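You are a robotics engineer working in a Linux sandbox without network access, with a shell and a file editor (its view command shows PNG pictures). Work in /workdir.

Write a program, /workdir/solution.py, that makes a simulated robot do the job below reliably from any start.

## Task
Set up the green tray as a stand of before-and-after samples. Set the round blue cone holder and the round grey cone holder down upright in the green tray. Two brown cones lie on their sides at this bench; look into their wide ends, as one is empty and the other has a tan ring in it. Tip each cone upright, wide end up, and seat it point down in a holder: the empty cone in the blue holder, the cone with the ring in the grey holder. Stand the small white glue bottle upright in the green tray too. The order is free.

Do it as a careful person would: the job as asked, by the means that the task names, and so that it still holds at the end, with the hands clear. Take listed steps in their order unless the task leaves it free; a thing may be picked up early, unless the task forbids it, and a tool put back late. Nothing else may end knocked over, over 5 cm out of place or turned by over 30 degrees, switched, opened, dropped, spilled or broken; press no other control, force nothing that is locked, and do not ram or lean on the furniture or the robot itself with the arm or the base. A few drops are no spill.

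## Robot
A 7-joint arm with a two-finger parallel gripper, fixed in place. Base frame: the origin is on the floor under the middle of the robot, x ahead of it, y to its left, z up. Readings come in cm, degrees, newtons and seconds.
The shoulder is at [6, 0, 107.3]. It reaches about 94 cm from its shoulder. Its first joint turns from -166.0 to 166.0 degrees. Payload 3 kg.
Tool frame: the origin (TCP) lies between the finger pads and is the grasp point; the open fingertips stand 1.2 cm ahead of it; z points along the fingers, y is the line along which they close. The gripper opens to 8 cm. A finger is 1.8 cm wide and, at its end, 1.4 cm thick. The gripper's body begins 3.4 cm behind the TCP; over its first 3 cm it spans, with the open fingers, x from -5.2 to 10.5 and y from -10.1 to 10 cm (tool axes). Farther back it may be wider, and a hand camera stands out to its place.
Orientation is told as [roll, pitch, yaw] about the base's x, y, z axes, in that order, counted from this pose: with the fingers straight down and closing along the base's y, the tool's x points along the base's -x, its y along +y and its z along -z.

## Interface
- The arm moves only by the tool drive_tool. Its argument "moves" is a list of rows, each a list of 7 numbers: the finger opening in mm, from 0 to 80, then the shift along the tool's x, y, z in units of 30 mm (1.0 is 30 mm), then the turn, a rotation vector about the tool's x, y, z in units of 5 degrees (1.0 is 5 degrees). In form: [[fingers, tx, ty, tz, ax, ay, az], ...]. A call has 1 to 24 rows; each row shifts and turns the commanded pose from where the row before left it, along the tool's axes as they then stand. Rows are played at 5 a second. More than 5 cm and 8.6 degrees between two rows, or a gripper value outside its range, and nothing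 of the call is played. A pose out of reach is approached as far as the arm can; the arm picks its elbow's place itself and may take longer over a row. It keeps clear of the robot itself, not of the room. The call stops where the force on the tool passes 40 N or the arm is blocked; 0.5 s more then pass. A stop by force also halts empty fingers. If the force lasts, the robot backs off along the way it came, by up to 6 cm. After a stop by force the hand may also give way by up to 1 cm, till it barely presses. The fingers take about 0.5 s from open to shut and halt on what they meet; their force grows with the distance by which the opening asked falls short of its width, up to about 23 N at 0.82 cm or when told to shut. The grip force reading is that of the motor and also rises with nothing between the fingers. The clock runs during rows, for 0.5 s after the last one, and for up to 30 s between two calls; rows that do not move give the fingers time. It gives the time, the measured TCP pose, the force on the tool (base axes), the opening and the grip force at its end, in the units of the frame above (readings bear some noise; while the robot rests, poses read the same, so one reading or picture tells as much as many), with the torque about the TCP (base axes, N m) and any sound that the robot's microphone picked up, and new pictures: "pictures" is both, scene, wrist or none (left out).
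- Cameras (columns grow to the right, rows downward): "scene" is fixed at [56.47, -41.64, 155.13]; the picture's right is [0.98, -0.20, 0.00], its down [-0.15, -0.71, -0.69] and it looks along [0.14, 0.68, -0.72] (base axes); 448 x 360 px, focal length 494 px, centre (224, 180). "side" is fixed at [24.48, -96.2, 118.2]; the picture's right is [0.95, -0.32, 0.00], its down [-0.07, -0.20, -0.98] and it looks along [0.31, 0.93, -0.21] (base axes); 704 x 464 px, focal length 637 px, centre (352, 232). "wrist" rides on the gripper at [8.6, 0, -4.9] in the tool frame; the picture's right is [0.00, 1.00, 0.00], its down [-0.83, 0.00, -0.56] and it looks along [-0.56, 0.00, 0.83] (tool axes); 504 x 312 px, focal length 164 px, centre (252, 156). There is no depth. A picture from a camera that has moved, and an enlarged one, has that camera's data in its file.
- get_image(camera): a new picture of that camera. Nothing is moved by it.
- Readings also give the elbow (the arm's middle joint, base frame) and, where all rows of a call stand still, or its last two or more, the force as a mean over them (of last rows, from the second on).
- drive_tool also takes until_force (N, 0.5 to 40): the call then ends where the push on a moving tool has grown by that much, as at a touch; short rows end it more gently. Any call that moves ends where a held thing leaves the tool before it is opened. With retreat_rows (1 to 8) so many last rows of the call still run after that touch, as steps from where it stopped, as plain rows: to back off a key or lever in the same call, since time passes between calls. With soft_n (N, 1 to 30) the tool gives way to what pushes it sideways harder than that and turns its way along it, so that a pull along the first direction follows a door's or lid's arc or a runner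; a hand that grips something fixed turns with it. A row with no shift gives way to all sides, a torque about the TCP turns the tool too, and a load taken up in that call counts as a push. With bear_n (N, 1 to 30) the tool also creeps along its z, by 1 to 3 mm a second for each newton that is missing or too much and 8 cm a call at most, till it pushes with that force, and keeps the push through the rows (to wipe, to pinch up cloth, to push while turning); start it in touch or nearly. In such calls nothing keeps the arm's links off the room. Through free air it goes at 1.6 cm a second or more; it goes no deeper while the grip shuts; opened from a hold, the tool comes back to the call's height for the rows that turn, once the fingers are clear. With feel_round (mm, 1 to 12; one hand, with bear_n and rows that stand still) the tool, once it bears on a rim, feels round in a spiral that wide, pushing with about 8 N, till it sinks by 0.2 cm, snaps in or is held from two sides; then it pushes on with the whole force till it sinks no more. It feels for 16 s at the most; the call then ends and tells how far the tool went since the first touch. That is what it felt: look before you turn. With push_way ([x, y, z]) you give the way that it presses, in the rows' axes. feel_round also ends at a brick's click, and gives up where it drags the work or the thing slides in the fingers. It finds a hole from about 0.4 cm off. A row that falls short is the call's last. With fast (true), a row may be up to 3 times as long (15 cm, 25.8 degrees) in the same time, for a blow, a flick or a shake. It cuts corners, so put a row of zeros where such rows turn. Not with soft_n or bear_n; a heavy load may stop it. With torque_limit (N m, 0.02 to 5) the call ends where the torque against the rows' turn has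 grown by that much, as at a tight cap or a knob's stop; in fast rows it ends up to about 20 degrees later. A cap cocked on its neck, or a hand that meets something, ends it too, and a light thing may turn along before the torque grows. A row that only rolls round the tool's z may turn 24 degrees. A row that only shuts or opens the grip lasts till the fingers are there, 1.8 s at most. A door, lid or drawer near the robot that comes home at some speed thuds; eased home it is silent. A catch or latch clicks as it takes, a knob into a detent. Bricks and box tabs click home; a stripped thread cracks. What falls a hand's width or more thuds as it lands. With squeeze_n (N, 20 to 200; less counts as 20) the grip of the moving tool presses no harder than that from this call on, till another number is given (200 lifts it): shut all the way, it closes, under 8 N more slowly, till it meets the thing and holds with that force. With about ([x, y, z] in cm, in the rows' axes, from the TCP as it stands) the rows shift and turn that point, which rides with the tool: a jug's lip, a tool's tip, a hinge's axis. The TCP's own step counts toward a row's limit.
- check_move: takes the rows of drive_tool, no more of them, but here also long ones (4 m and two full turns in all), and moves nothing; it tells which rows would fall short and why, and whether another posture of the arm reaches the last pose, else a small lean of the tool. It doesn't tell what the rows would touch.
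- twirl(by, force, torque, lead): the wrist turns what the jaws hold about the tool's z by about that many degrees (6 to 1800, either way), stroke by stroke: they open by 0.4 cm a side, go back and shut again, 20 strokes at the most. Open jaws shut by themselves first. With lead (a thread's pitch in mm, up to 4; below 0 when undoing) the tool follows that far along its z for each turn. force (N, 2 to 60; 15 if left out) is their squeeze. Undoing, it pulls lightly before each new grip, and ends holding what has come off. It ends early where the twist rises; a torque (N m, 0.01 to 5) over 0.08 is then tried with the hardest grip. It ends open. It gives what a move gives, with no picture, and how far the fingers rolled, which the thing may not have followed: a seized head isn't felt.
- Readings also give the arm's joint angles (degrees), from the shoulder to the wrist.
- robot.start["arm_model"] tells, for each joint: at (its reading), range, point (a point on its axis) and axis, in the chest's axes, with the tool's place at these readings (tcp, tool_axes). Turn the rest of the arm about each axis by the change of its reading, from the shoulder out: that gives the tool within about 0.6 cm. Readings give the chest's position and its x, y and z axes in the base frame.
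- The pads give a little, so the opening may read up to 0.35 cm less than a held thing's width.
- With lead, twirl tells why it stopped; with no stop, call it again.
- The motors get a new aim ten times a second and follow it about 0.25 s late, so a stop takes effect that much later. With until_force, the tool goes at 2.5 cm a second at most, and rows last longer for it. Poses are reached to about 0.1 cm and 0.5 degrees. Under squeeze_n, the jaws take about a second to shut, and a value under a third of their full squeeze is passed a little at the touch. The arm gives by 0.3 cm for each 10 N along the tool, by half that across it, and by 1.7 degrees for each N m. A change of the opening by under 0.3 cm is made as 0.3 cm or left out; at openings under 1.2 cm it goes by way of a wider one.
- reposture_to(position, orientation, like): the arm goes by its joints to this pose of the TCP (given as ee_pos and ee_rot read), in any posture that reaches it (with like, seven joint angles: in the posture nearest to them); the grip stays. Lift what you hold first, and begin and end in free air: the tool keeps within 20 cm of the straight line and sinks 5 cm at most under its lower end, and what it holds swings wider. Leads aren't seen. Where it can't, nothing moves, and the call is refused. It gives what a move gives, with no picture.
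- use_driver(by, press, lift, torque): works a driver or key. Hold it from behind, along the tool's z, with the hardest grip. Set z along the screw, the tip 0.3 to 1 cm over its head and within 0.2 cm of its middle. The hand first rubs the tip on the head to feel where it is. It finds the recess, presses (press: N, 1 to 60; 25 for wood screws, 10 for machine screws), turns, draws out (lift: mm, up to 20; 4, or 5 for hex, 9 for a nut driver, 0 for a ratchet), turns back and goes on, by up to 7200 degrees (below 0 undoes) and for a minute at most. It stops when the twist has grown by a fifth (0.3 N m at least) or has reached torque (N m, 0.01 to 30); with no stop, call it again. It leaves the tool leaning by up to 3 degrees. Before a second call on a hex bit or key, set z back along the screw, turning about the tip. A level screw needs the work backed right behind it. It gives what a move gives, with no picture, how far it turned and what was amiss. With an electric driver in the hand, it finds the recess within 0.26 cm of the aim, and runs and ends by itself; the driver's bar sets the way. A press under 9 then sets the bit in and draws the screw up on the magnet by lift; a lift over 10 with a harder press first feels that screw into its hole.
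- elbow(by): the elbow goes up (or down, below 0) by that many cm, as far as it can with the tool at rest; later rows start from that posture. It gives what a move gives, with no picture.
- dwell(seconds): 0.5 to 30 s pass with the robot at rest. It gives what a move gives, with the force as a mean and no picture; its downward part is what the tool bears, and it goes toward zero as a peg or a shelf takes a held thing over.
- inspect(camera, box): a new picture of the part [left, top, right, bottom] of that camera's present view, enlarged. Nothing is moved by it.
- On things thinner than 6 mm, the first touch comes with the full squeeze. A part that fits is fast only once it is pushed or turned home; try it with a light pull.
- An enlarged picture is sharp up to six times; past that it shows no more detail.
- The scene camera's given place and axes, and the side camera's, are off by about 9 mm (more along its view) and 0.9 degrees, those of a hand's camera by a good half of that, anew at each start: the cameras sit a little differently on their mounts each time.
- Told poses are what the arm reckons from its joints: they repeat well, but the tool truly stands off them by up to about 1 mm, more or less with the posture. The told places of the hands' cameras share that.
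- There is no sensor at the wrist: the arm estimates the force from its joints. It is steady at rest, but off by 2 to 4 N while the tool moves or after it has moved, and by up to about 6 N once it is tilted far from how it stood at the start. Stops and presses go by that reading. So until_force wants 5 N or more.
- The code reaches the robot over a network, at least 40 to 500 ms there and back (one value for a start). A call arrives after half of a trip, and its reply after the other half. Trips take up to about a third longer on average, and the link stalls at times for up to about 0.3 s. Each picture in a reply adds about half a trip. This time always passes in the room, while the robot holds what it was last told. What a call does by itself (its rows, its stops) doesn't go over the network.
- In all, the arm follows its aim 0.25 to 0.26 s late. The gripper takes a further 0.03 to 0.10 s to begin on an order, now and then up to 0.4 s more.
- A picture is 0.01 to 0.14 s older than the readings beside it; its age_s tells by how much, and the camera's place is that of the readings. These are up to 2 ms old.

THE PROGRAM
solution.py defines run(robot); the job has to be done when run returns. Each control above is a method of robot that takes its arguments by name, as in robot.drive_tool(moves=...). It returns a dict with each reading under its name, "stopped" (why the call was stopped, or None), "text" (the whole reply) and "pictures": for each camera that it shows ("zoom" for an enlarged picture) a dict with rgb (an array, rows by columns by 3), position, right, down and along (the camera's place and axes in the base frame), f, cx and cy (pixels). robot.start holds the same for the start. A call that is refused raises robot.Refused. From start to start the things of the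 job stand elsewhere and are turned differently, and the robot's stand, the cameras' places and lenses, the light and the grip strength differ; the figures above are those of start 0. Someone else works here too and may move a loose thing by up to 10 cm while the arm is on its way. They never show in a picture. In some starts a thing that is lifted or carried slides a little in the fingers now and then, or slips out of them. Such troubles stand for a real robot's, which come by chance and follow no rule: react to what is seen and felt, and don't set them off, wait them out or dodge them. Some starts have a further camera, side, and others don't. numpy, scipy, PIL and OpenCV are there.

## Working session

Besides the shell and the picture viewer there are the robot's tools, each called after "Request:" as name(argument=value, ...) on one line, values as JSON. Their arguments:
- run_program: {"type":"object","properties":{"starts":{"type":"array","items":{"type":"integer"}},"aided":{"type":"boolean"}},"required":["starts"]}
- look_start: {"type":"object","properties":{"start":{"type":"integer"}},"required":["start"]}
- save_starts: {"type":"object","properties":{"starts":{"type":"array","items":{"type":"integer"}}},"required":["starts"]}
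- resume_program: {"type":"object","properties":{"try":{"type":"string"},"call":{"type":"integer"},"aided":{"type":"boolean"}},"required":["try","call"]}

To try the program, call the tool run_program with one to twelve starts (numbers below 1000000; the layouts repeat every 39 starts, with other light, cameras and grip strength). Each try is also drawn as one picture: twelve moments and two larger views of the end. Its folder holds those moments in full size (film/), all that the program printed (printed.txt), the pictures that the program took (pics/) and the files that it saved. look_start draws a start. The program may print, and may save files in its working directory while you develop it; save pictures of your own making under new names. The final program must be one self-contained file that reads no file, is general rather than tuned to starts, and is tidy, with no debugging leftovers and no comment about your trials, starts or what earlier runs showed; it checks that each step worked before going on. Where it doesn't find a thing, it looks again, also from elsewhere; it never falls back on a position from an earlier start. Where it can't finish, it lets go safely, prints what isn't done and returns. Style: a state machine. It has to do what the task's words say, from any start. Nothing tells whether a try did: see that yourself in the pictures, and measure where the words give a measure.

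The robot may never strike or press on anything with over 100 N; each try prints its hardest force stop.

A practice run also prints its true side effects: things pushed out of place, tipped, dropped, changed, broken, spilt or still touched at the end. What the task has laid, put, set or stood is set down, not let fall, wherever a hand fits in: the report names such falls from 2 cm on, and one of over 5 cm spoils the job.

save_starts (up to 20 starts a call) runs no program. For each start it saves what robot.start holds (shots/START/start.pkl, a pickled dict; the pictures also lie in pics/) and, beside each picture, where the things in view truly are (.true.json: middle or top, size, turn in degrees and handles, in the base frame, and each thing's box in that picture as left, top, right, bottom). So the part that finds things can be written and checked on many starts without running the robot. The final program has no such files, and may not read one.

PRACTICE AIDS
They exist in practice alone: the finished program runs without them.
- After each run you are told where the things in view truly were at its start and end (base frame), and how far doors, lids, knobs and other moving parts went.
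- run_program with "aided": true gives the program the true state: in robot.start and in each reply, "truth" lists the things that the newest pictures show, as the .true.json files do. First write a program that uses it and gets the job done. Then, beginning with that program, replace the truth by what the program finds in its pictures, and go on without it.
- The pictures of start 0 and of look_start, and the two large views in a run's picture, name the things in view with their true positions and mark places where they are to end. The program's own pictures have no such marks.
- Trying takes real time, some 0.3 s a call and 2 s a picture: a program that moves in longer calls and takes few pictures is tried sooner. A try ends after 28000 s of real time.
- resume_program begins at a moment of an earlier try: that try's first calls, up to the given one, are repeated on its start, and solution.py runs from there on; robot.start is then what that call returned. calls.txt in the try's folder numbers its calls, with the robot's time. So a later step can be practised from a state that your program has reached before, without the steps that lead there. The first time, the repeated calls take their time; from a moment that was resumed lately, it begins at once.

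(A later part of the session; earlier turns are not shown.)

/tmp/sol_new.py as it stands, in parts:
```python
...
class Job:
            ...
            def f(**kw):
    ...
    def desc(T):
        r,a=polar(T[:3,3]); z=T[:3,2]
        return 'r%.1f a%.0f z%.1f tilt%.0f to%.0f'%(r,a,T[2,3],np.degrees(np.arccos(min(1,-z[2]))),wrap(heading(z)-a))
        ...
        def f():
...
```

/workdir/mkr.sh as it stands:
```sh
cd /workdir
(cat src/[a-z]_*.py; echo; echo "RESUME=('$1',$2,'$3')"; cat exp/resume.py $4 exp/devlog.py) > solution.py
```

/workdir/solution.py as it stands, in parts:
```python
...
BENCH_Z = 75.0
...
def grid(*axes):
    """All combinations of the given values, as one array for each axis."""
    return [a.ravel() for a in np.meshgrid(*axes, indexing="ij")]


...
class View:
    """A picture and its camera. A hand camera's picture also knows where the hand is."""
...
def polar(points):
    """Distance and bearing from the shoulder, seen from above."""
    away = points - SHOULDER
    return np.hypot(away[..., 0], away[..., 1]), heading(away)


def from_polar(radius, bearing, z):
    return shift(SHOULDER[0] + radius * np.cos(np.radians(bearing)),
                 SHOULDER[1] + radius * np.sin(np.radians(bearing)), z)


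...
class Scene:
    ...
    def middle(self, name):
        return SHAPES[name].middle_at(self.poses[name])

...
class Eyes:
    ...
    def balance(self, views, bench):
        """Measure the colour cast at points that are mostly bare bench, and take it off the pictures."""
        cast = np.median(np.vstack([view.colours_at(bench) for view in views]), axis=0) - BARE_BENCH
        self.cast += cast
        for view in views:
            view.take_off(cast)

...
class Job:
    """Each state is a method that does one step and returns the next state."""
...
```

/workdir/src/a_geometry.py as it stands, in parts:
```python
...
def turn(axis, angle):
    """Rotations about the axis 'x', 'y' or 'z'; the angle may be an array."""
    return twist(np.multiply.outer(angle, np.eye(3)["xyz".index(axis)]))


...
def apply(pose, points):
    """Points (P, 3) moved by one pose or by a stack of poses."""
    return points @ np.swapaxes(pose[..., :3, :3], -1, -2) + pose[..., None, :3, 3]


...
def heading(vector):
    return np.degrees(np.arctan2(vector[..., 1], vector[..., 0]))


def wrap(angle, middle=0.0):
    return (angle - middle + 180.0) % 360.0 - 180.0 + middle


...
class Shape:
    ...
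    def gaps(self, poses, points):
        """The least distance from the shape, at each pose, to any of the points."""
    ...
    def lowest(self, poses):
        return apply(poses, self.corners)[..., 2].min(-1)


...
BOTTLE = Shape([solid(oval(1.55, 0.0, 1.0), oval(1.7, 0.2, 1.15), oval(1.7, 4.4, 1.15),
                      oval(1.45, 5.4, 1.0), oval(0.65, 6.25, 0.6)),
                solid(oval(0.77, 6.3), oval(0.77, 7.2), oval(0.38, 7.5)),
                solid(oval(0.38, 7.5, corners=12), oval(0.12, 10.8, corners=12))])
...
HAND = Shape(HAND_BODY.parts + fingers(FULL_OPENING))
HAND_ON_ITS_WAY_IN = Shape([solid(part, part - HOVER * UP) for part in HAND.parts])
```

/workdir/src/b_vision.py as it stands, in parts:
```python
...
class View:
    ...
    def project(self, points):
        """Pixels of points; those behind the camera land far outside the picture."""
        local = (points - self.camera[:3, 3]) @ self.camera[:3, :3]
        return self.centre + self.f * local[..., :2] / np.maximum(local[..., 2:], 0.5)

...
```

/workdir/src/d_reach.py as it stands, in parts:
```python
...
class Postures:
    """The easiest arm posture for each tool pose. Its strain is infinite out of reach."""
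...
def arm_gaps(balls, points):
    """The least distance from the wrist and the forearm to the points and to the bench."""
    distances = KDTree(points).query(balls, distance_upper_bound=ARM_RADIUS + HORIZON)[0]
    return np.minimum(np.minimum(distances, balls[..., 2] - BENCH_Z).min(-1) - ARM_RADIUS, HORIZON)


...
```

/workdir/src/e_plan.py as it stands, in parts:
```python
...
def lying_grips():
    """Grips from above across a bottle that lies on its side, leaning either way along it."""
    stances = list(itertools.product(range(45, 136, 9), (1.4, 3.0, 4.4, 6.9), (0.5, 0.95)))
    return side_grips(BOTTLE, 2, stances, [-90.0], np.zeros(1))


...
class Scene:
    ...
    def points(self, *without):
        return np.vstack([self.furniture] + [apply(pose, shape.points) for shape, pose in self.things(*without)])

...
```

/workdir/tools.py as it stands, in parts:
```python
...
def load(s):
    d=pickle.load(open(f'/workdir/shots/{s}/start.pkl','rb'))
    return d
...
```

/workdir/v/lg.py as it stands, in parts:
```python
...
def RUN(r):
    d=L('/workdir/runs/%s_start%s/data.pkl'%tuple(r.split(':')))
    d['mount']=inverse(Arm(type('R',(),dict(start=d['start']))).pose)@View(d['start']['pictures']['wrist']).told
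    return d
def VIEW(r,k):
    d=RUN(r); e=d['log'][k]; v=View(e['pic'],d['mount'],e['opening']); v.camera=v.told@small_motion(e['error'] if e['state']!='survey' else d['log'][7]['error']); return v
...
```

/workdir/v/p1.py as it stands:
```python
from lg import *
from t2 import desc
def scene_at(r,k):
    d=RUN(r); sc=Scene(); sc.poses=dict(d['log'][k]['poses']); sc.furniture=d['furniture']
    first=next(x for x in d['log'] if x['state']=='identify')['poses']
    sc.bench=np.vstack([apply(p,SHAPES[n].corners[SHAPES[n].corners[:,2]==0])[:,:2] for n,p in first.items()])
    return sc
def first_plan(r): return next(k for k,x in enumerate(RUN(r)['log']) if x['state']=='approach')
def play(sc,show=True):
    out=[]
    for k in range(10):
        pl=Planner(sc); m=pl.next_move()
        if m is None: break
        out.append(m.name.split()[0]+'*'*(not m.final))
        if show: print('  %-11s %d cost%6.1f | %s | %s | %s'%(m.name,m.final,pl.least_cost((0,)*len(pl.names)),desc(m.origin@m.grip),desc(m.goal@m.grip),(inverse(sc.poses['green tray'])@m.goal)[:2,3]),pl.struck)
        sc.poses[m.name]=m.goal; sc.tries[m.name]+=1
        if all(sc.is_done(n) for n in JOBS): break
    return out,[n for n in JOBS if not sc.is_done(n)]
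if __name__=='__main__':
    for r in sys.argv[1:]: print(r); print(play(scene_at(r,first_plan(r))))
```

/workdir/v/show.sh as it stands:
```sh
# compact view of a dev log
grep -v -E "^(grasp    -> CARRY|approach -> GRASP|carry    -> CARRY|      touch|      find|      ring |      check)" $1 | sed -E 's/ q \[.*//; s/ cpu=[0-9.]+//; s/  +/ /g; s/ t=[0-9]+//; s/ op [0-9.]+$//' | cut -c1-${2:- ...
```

```bash
cd /workdir && cat exp/resume.py; sed -n 138,146p runs/040_start352/calls.txt;  sed -n 106,114p runs/040_start350/calls.txt; sed -n 170,178p runs/040_start348/calls.txt
```

```text
# ======== development: begin from a logged moment
import pickle as _pk
_init = Job.__init__
def _resume(self, robot):
    d = _pk.load(open('/workdir/runs/%s/data.pkl' % RESUME[0], 'rb')); e = d['log'][RESUME[1]]
    start = robot.start
    robot.start = d['start']; _init(self, robot); robot.start = start
    o = robot.dwell(seconds=0.5); self.arm.note(o)
    self.scene.poses = dict(e['poses']); self.scene.furniture = d['furniture']; self.eyes.error = e['error']
    self.move = e['move'] and Move(**e['move']); self.holding = RESUME[2] == 'CARRY'
    if self.holding: self.arm.ordered = 0.0
    first = next(x for x in d['log'] if x['state'] == 'identify')['poses']
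    self.scene.bench = np.vstack([apply(pose, SHAPES[n].corners[SHAPES[n].corners[:, 2] == 0])[:, :2] for n, pose in first.items()])
    b = polar(self.scene.middle("green tray"))[1]
    self.stations = [station(62.0, b - o) for o in (19.0, 38.0, 55.0, -19.0, -38.0)]
Job.__init__ = _resume
Job.survey = lambda self: State[RESUME[2]]
138 252.2 s get_image
139 252.6 s check_move
140 254.2 s drive_tool
141 255.4 s drive_tool
142 256.8 s drive_tool
143 258.4 s drive_tool
144 258.5 s check_move
145 260.7 s drive_tool
146 260.8 s get_image
106 200.6 s check_move
107 200.6 s check_move
108 202.1 s drive_tool
109 203.3 s drive_tool
110 204.7 s drive_tool
111 206.2 s drive_tool
112 206.4 s check_move
113 208.8 s drive_tool
114 208.8 s get_image
170 377.9 s check_move
171 378.3 s check_move
172 381.3 s drive_tool
173 382.8 s drive_tool
174 384.6 s drive_tool
175 386.5 s drive_tool
176 386.9 s check_move
177 389.7 s drive_tool
178 390.1 s get_image
```

```bash
cd /workdir && cat >> exp/resume.py <<'E'
_resume0 = Job.__init__
def _resume1(self, robot):
    _resume0(self, robot)
    d = _pk.load(open('/workdir/runs/%s/data.pkl' % RESUME[0], 'rb'))
    vs = [View(x['pic'], self.eyes.mount) for x in d['log'][:3]]
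    b = polar(self.scene.middle("green tray"))[1]
    self.eyes.balance(vs, from_polar(*grid(np.arange(60.0, 90.0, 2.0), b - np.arange(15.0, 32.0)), BENCH_Z)[:, :3, 3])
    if RESUME[2] == 'SEARCH':
        n = self.move.name; self.lost[n] = [self.arm.pose[:3, 3]]; self.scene.fallen.add(n); self.scene.tries[n] += 1; self.scene.poses.pop(n, None)
Job.__init__ = _resume1
E
bash mkr.sh 040_start352 38 SEARCH; python -c "import ast;ast.parse(open('solution.py').read())"
```

```text
(no output)
```

Request:
resume_program(try="040_start352", call=143, aided=false)

```text
start 352: the program ran to its end; ended at 310 s after 33 calls; force stops 0; side effects: none; picture: runs/041_start352/film.png
truly, at the start (base frame, cm): cone holder middle [32.9, 81.1, 77.6], turned -172.0 degrees; green packing tray top [13.0, 71.0, 75.4], turned 0.0 degrees; cone holder middle [33.0, 61.0, 77.6], turned 0.0 degrees; brown cone middle [45.2, 59.6, 76.8], turned 75.0 degrees; blue cone holder top [32.9, 81.1, 75.5], turned -172.0 degrees; finished cone middle [7.6, 63.7, 77.2], turned 175.0 degrees; grey cone holder top [33.0, 61.0, 75.5], turned 0.0 degrees; glue bottle middle [50.5, 79.1, 80.4], turned -26.0 degrees
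truly, at the end (base frame, cm): cone holder middle [13.0, 62.2, 78.0], turned 86.0 degrees; green packing tray top [13.0, 71.0, 75.4], turned 0.0 degrees; cone holder middle [7.4, 79.2, 78.0], turned -92.0 degrees; brown cone middle [13.0, 62.2, 80.8], turned 146.0 degrees; blue cone holder top [13.0, 62.2, 75.9], turned 86.0 degrees; finished cone middle [7.4, 79.2, 80.8], turned -152.0 degrees; grey cone holder top [7.4, 79.2, 75.9], turned -92.0 degrees; glue bottle middle [18.5, 79.1, 80.8], turned -17.0 degrees; green packing tray middle [13.0, 71.0, 77.5], turned 0.0 degrees; black backpack middle [-14.2, 79.6, 82.5], turned 0.0 degrees; tied cable coil middle [4.0, 96.5, 75.8], turned -60.0 degrees; orange box middle [10.0, 110.7, 117.0], turned 6.0 degrees; marker pen middle [-2.5, 109.2, 115.4], turned -4.0 degrees; blue label box middle [19.5, 111.5, 115.9], turned 6.0 degrees; marker pen middle [32.5, 108.8, 115.4], turned 3.0 degrees
truly, parts that move: drill feed lever turns from 0 (shut) to 75 (open) degrees: -0 at the start, -0 to -0 on the way, -0 at the end
The stand of samples is set up.
```

```bash
cd /workdir && bash v/show.sh runs/041_start352/dev.txt; bash mkr.sh 040_start350 29 SEARCH
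```

```text
[('RLIMIT_AS', (-1, -1)), ('RLIMIT_CPU', (-1, -1)), ('RLIMIT_DATA', (-1, -1)), ('RLIMIT_RSS', (-1, -1))]
survey -> SEARCH pic=0 M138/156 [-0.13 -0.67 0.14 -0.32 -0.1 0.22] 2474
 green tray [13.01 70.99 77.5 ] 
 blue holder [13. 62.4 78. ] 
 glue bottle [18.44 79.1 80.8 ] 
 grey holder [ 7.46 79.15 78. ] 
search -> PLAN pic=2
plan -> APPROACH pic=2 M156/163 empty cone final=1 | r63.7 a82 z84.9 tilt40 to126 | r63.4 a85 z85.9 tilt40 to-118
 track blue holder HIDDEN 
carry -> PLACE pic=6 M157/163
place -> PLAN pic=7 M157/163
plan -> REVIEW pic=7 M157/163 
review -> PLAN pic=9
plan -> LEAVE pic=9 M157/163 
leave -> None pic=9 M157/163 
```

Request:
resume_program(try="040_start350", call=111, aided=false)

```text
start 350: the program ran to its end; ended at 306 s after 63 calls; force stops 0; side effects: glue tipped; glue was dropped, not set down; glue bottle was let fall 10 cm into its place; picture: runs/042_start350/film.png
truly, at the start (base frame, cm): cone holder middle [48.0, 80.6, 77.6], turned 73.0 degrees; green packing tray top [13.0, 66.0, 75.4], turned 0.0 degrees; cone holder middle [33.0, 56.0, 77.6], turned 0.0 degrees; brown cone middle [45.2, 54.6, 76.8], turned 75.0 degrees; blue cone holder top [48.0, 80.6, 75.5], turned 73.0 degrees; finished cone middle [7.6, 58.7, 77.2], turned 175.0 degrees; grey cone holder top [33.0, 56.0, 75.5], turned 0.0 degrees; glue bottle middle [61.7, 62.5, 80.4], turned 70.0 degrees; green packing tray middle [13.0, 66.0, 77.5], turned 0.0 degrees; backpack strap middle [-11.2, 48.6, 67.6]; black backpack middle [-14.2, 74.6, 82.5], turned 0.0 degrees
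truly, at the end (base frame, cm): cone holder middle [13.0, 74.4, 78.0], turned 83.0 degrees; green packing tray top [13.0, 66.0, 75.4], turned 0.0 degrees; cone holder middle [18.7, 57.9, 78.0], turned -43.0 degrees; brown cone middle [13.0, 74.4, 80.8], turned 143.0 degrees; blue cone holder top [13.0, 74.4, 75.9], turned 83.0 degrees; finished cone middle [18.7, 57.9, 80.8], turned -103.0 degrees; grey cone holder top [18.7, 57.9, 75.9], turned -43.0 degrees; glue bottle middle [66.5, 57.0, 76.0], turned 29.0 degrees; tan ring middle [74.0, 56.6, 77.1], turned -74.0 degrees; tan ring middle [73.6, 58.5, 77.5], turned -117.0 degrees; tan ring middle [74.6, 53.6, 75.8], turned 169.0 degrees; tan ring middle [74.0, 63.5, 77.3], turned -169.0 degrees; tan ring middle [74.3, 63.9, 75.8], turned -62.0 degrees
truly, parts that move: drill feed lever turns from 0 (shut) to 75 (open) degrees: -0 at the start, -0 to -0 on the way, -0 at the end
Not in place: glue bottle
```

```bash
cd /workdir && bash v/show.sh runs/042_start350/dev.txt; cd v; cat > c3.py <<'E'
from p1 import *
r='040:350'; sc=scene_at(r,len(RUN(r)['log'])-7); name='glue bottle'
pose=sc.poses[name]; points=sc.points(name); print(polar(sc.middle(name)),wrap(heading(pose[:3,2])-polar(pose[:3,3])[1]),KDTree(sc.furniture).query(apply(pose,BOTTLE.points))[0].min())
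grips=lying_grips(); kinds, skews = grid(np.arange(len(grips.poses)), [0.0, 20.0, -20.0, 40.0, -40.0])
tools = pose @ grips.poses[kinds, 0]; tools[:, :3, :3] = (turn("z", skews) @ tools)[:, :3, :3]
po=Postures(tools); g=HAND_ON_ITS_WAY_IN.gaps(tools,points); own=HAND_ON_ITS_WAY_IN.gaps(tools,apply(pose,BOTTLE.points)); low=HAND.lowest(tools)-75; ag=arm_gaps(po.balls,points)
ok=np.flatnonzero((po.strain<6)&(low>0.25)&(own>0.5)); print(len(ok))
for k in ok[np.argsort(-g[ok])][:6]: print(desc(tools[k]),'skew',skews[k],'g %.1f a %.1f'%(g[k],ag[k]))
ims=[]
for k in (29,30):
    v=VIEW(r,k); im=cv2.resize(v.rgb[:,:,::-1],None,fx=1.5,fy=1.5); f=sc.furniture; f=f[(f[:,2]<76)&(np.linalg.norm(f-pose[:3,3],axis=1)<30)]
    for p in v.project(f): cv2.circle(im,tuple((p*1.5).astype(int)),2,(0,0,255),-1)
    ims.append(im)
cv2.imwrite('a.png',np.hstack(ims))
E
export OMP_NUM_THREADS=1 OPENBLAS_NUM_THREADS=1; python c3.py
```

```text
[('RLIMIT_AS', (-1, -1)), ('RLIMIT_CPU', (-1, -1)), ('RLIMIT_DATA', (-1, -1)), ('RLIMIT_RSS', (-1, -1))]
survey -> SEARCH pic=0 M121/140 [-0.37 -0.2 0.67 0.45 -0.22 -0.27] 2695
 green tray [13.03 65.94 77.5 ] 
 blue holder [39.14 68.46 77.6 ] 
 grey holder [18.84 57.85 78. ] 
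 empty cone [45.26 54.57 76.75] 
search -> PLAN pic=2
plan -> APPROACH pic=2 M178/1074 blue holder final=1 | r76.1 a64 z78.7 tilt0 to13 | r74.5 a85 z79.1 tilt0 to0
carry -> PLACE pic=6 M178/1074
place -> PLAN pic=7 M178/1074
plan -> APPROACH pic=7 M182/1074 empty cone final=1 | r68.4 a51 z79.4 tilt45 to92 | r73.4 a85 z85.9 tilt32 to1
 slid 1.24 6.8
carry -> PLACE pic=12 M183/1074
place -> PLAN pic=13 M183/1074
plan -> REVIEW pic=13 M178/1074 
 track glue bottle HIDDEN 
review -> PLAN pic=15
plan -> SEARCH pic=15 M178/1074 
search -> PLAN pic=20
plan -> LEAVE pic=20 M184/1075 
leave -> None pic=20 M184/1075 
(np.float64(83.20072062339479), np.float64(43.12837540411468)) -106.41204029276234 1.2681326438228893
63
r82.9 tilt 45 to  38 st 0.9 q7   84 skew -40.0 g 0.0 a 3.0
r83.4 tilt 45 to -64 st 1.5 q7  -82 skew 40.0 g -0.1 a 3.0
r83.4 tilt 45 to -64 st 1.7 q7  -82 skew 40.0 g -0.2 a 3.0
r82.9 tilt 45 to  38 st 0.9 q7   84 skew -40.0 g -0.2 a 3.0
r82.9 tilt 27 to  38 st 0.2 q7  -59 skew -40.0 g -0.2 a 3.0
r82.9 tilt 27 to  38 st 0.2 q7  -59 skew -40.0 g -0.3 a 3.0
```

View /workdir/v/a.png

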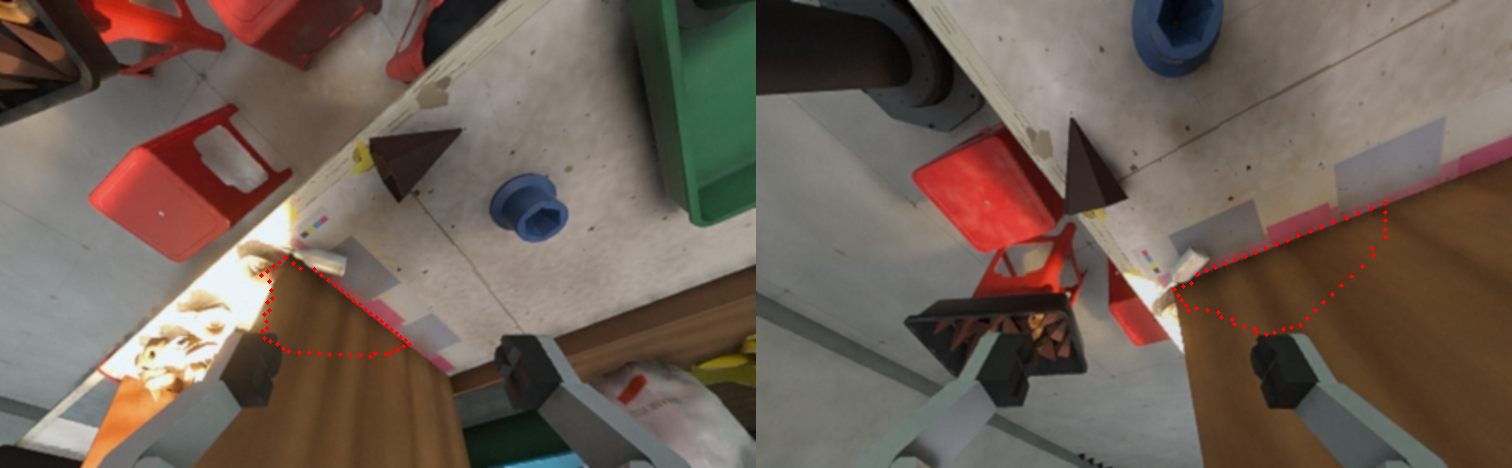

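```bash
cd /workdir && ls && wc -l src/*.py && cat mk.sh mkr.sh && cat src/d_reach.py
```

```text
data.py
dev.py
ed.py
exp
mk.sh
mkr.sh
pics
runs
shots
solution.py
src
start0
tools.py
v
  266 src/a_geometry.py
  265 src/b_vision.py
  122 src/c_find.py
  201 src/d_reach.py
  427 src/e_plan.py
   93 src/f_arm.py
  149 src/g_eyes.py
  355 src/h_job.py
 1878 total
cd /workdir
if [ "$1" = final ]; then cat src/[a-z]_*.py > solution.py; else cat src/[a-z]_*.py exp/devlog.py > solution.py; fi
python -m pyflakes solution.py 2>/dev/null | grep -v "redefinition of unused 'run'"; python -c "import ast;ast.parse(open('solution.py').read())"
cd /workdir
(cat src/[a-z]_*.py; echo; echo "RESUME=('$1',$2,'$3')"; cat exp/resume.py $4 exp/devlog.py) > solution.py


# ---------------------------------------------------------------- reach and clearance

SHOULDER = np.array([6.0, 0.0, 107.3])
UPPER_ARM, FOREARM, FOREARM_KINK = 32.66, 39.28, np.radians(12.1)
WRIST_BEHIND, WRIST_ASIDE = 20.7, 8.8           # the wrist's place from the TCP and the tool's axis
ROLLS = np.linspace(-203.0, 113.0, 56)          # readings of the last joint that are tried
ARM_BALLS = np.array([[0, -0.5], [0, 4], [0, 8], [9, 7], [18, 4], [27, 0]])  # up the forearm, leftward
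ARM_RADIUS = 5.3


def polar(points):
    """Distance and bearing from the shoulder, seen from above."""
    away = points - SHOULDER
    return np.hypot(away[..., 0], away[..., 1]), heading(away)


def from_polar(radius, bearing, z):
    return shift(SHOULDER[0] + radius * np.cos(np.radians(bearing)),
                 SHOULDER[1] + radius * np.sin(np.radians(bearing)), z)


def excess(value, start, width):
    """A cost that is nil up to start and has grown to one a width later."""
    return (np.maximum(value - start, 0.0) / width) ** 2


class Postures:
    """The easiest arm posture for each tool pose. Its strain is infinite out of reach."""

    def __init__(self, tools):
        x, y, z, tcp = (tools[:, None, :3, k].astype(np.float32) for k in range(4))
        roll = np.radians(ROLLS, dtype=np.float32)[:, None]
        outward = np.sin(roll) * y - np.cos(roll) * x
        hinge = np.cross(outward, z)
        wrist = tcp - WRIST_BEHIND * z - WRIST_ASIDE * outward - SHOULDER.astype(np.float32)
        span = np.sqrt(dot(wrist, wrist))
        along = wrist / span[..., None]
        left = unit(np.cross(UP.astype(np.float32), along))
        up = np.cross(along, left)
        cosine = (span ** 2 + FOREARM ** 2 - UPPER_ARM ** 2) / (2 * span * FOREARM)
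        bend = np.arccos(np.clip(cosine, -1, 1)) + FOREARM_KINK

        # The elbow swings out of the upright plane till the forearm is square to the wrist's hinge.
        a, b = dot(up, hinge), dot(left, hinge)
        ratio = dot(along, hinge) / np.tan(bend) / np.maximum(np.hypot(a, b), 1e-6)
        middle = np.arctan2(b, a)
        swing = middle - np.sign(middle) * np.arccos(np.clip(ratio, -1, 1))
        cos, sin = np.cos(swing)[..., None], np.sin(swing)[..., None]
        up, left = cos * up + sin * left, cos * left - sin * up
        forearm = np.cos(bend)[..., None] * along - np.sin(bend)[..., None] * up
        spin = np.degrees(np.arccos(np.clip(dot(left, hinge), -1, 1)))
        flex = np.degrees(np.arctan2(dot(np.cross(forearm, z), hinge), dot(forearm, z)))
        swing = np.abs(np.degrees(swing))

        strain = ((swing / 20) ** 2 + (spin / 80) ** 2 + excess(-flex, 12, 12) + excess(span, 70.0, 1.5)
                  + excess(np.abs(ROLLS + 45), 0, 300) + excess(np.abs(ROLLS + 45), 140, 18))
        strain[(span > UPPER_ARM + FOREARM - 0.1) | (np.abs(ratio) > 1) | (swing > 70)
               | (spin > 155) | (flex < -32)] = np.inf
        row, best = np.arange(len(tools))[:, None], strain.argmin(1)[:, None]
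        self.strain, self.roll = strain.min(1), ROLLS[best[:, 0]]

        # The arm picks its own posture, so the balls cover those near the easiest as well.
        near = np.clip(best + np.array([-12, -6, 0, 6, 12]), 0, len(ROLLS) - 1)
        near = np.where(np.isfinite(strain[row, near]), near, best)
        wrist, forearm, hinge = (vectors[row, near][:, :, None] for vectors in (wrist, forearm, hinge))
        balls = SHOULDER + wrist - ARM_BALLS[:, :1] * forearm + ARM_BALLS[:, 1:] * hinge
        self.balls = balls.reshape(len(tools), near.shape[1] * len(ARM_BALLS), 3)


def flips(rolls):
    """How often the easiest posture jumps along a series of poses."""
    return np.sum(np.abs(np.diff(rolls, axis=0)) > 50.0, axis=0)


def arm_gaps(balls, points):
    """The least distance from the wrist and the forearm to the points and to the bench."""
    distances = KDTree(points).query(balls, distance_upper_bound=ARM_RADIUS + HORIZON)[0]
    return np.minimum(np.minimum(distances, balls[..., 2] - BENCH_Z).min(-1) - ARM_RADIUS, HORIZON)


def crowding(gaps, least=0.5, ample=2.5):
    """The cost of passing close to something."""
    return np.where(gaps < least, np.inf, 4.0 * excess(-gaps, -ample, ample - least))


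class Stances:
    """Tool poses that the hand comes in to along its fingers, and what they cost."""

    def __init__(self, tools, floor, fixed, cost=0.0):
        self.tools, flat = tools, tools.reshape(-1, 4, 4)
        cost = (cost + crowding(HAND.lowest(tools) - floor, 0.25, 1.0)).ravel()
        index = np.flatnonzero(np.isfinite(cost))
        postures = Postures(flat[index])
        reached = postures.strain < 6.0
        cost[index] += np.where(reached, postures.strain + excess(postures.strain, 2.0, 1.2), np.inf)
        self.index, self.balls = index[reached], postures.balls[reached]
        self.roll = np.zeros(tools.shape[:-2])
        self.roll.flat[index] = postures.roll

        # The hand has to come in and to rise from there without the wrist flipping over.
        backed = Postures(flat[self.index] @ shift(z=-HOVER))
        raised = Postures(shift(z=7.0) @ flat[self.index])
        rolls = np.array([backed.roll, postures.roll[reached], raised.roll])
        cost[self.index] += 0.3 * (backed.strain + np.minimum(raised.strain, 8.0)) + 3.0 * flips(rolls)
        self.cost = cost.reshape(tools.shape[:-2]) + self.crowding(fixed)
        usable = np.isfinite(self.cost.ravel()[self.index])
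        self.index, self.balls = self.index[usable], self.balls[usable]

    def crowding(self, points):
        """What each pose costs more if there are such points to keep clear of."""
        cost = np.zeros(self.tools.shape[:-2], np.float32)
        if len(self.index) and len(points):
            gaps = HAND_ON_ITS_WAY_IN.gaps(self.tools.reshape(-1, 4, 4)[self.index], points)
            cost.flat[self.index] = crowding(np.minimum(gaps, arm_gaps(self.balls, points)))
        return cost


# ---------------------------------------------------------------- routes

def swing_and_twist(pose):
    """A pose's lean (a rotation vector in its own axes) and then its turn about the vertical."""
    swing = unit(np.cross(pose[2, :3], UP)) * lean(pose)
    return swing, heading((pose @ twist(-swing))[:3, 0])


def straight(a, b, step=3.0):
    """Tool poses on the short way from a to b, without a."""
    distance, angle = difference(a, b)
    if distance + angle < 1e-6:
        return np.empty((0, 4, 4))
    share = np.linspace(0.0, 1.0, int(max(distance / step, angle / 6.0)) + 2)[1:, None]
    rotvec = Rotation.from_matrix(a[:3, :3].T @ b[:3, :3]).as_rotvec(degrees=True)
    return shift(*(share * (b - a)[:3, 3]).T) @ a @ twist(share * rotvec)


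def sweep(a, b, frame, roll_change):
    """Tool poses from a to b round the shoulder, such that a frame in the hand leans evenly."""
    ends = []
    for pose in (a @ frame, b @ frame):
        swing, spin = swing_and_twist(pose)
        ends.append(np.array([*polar(pose[:3, 3]), pose[2, 3], spin, *swing]))
    change = ends[1] - ends[0]
    change[3] = wrap(change[3], change[1] - roll_change)
    count = max(np.linalg.norm([change[0], np.radians(change[1]) * ends[0][0], change[2]]) / 2.5,
                np.linalg.norm(change[3:]) / 6.0)
    values = ends[0] + np.linspace(0.0, 1.0, int(count) + 2)[1:, None] * change
    return from_polar(*values.T[:3]) @ turn("z", values[:, 3]) @ twist(values[:, 4:]) @ inverse(frame)


def passing_cost(gaps, least=0.5):
    """The cost of the gaps of each part along a route. A part may only be in a tight spot while it
    leaves the start or enters the goal, and not tighter than it is there."""
    def leaving(gaps):
        return np.logical_and.accumulate((gaps < least) & (gaps > gaps[:, :1] - 0.3), axis=1)

    excused = leaving(gaps) | leaving(gaps[:, ::-1])[:, ::-1]
    return crowding(np.where(excused, least, gaps).min(0), least).sum()


def routes(start, roll, goal, points, load=None, held=FINGERS_DOWN):
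    """Ways from one tool pose to another, the best first: up, round the shoulder and down.

    A load is a shape at the pose `held` in the hand; it is carried as low as is safe, and
    never by a way on which the wrist would have to flip over.
    """
    def raised(tool, height, reach):
        place = (tool @ held)[:3, 3]
        radius, bearing = polar(place)
        there = from_polar(min(radius, reach), bearing, max(place[2], BENCH_Z + height))
        return shift(z=there[2, 3] - place[2]) @ tool, shift(*(there[:3, 3] - place)) @ tool

    roll_change = Postures(goal[None]).roll[0] - roll
    found = {}
    heights = (1.0, 3.5, 7.0, 9.5, 13.5, 18.0) if load else (12.0, 17.0, 22.0, 28.0)
    for height, reach in itertools.product(heights, (100.0, 74.0, 64.0)):
        (up, drawn_in), (above, near) = raised(start, height, reach), raised(goal, height, reach)
        way = np.vstack([start[None], straight(start, up), straight(up, drawn_in),
                         sweep(drawn_in, near, held, roll_change), straight(near, above), straight(above, goal)])
        key, postures = way.round(2).tobytes(), Postures(way)
        jumps = flips(postures.roll[np.isfinite(postures.strain)])
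        if key in found or np.isinf(postures.strain[2:]).any() or (load and jumps):
            continue
        gaps = [HAND.gaps(way, points), HAND.lowest(way) - BENCH_Z + 1.0, arm_gaps(postures.balls, points)]
        if load:
            gaps += [load.gaps(way @ held, points) + 0.3, 5.0 * (load.lowest(way @ held) - BENCH_Z) + 1.0]
        cost = passing_cost(np.array(gaps)) + np.minimum(postures.strain, 8.0).mean()
        if np.isfinite(cost):
            found[key] = (cost + 2.0 * jumps + 0.02 * len(way) + 0.1 * height, way[1:])
    return [way for _, way in sorted(found.values(), key=lambda entry: entry[0])]


def viewpoints(target, direction, mount, points, distance=14.0):
    """Tool poses whose camera looks at a target from about a direction, the best first."""
    bearing, tilt, spin = grid(np.arange(0.0, 360.0, 30.0), [0.0, 15.0, 30.0], np.arange(0.0, 360.0, 30.0))
    tools = (shift(*target) @ turn("z", bearing) @ turn("y", -tilt) @ FINGERS_DOWN @ turn("z", spin)
             @ shift(2.0, 0.0, -distance))[(tilt > 0) | (bearing == 0)]
    off = np.degrees(np.arccos(np.clip(unit((tools @ mount)[:, :3, 3] - target) @ unit(direction), -1, 1)))
    cost = Stances(tools, BENCH_Z + 4.0, points, (off / 20) ** 2 + (180.0 - lean(tools)) / 40).cost
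    return tools[np.argsort(cost)[:np.isfinite(cost).sum()]]
```

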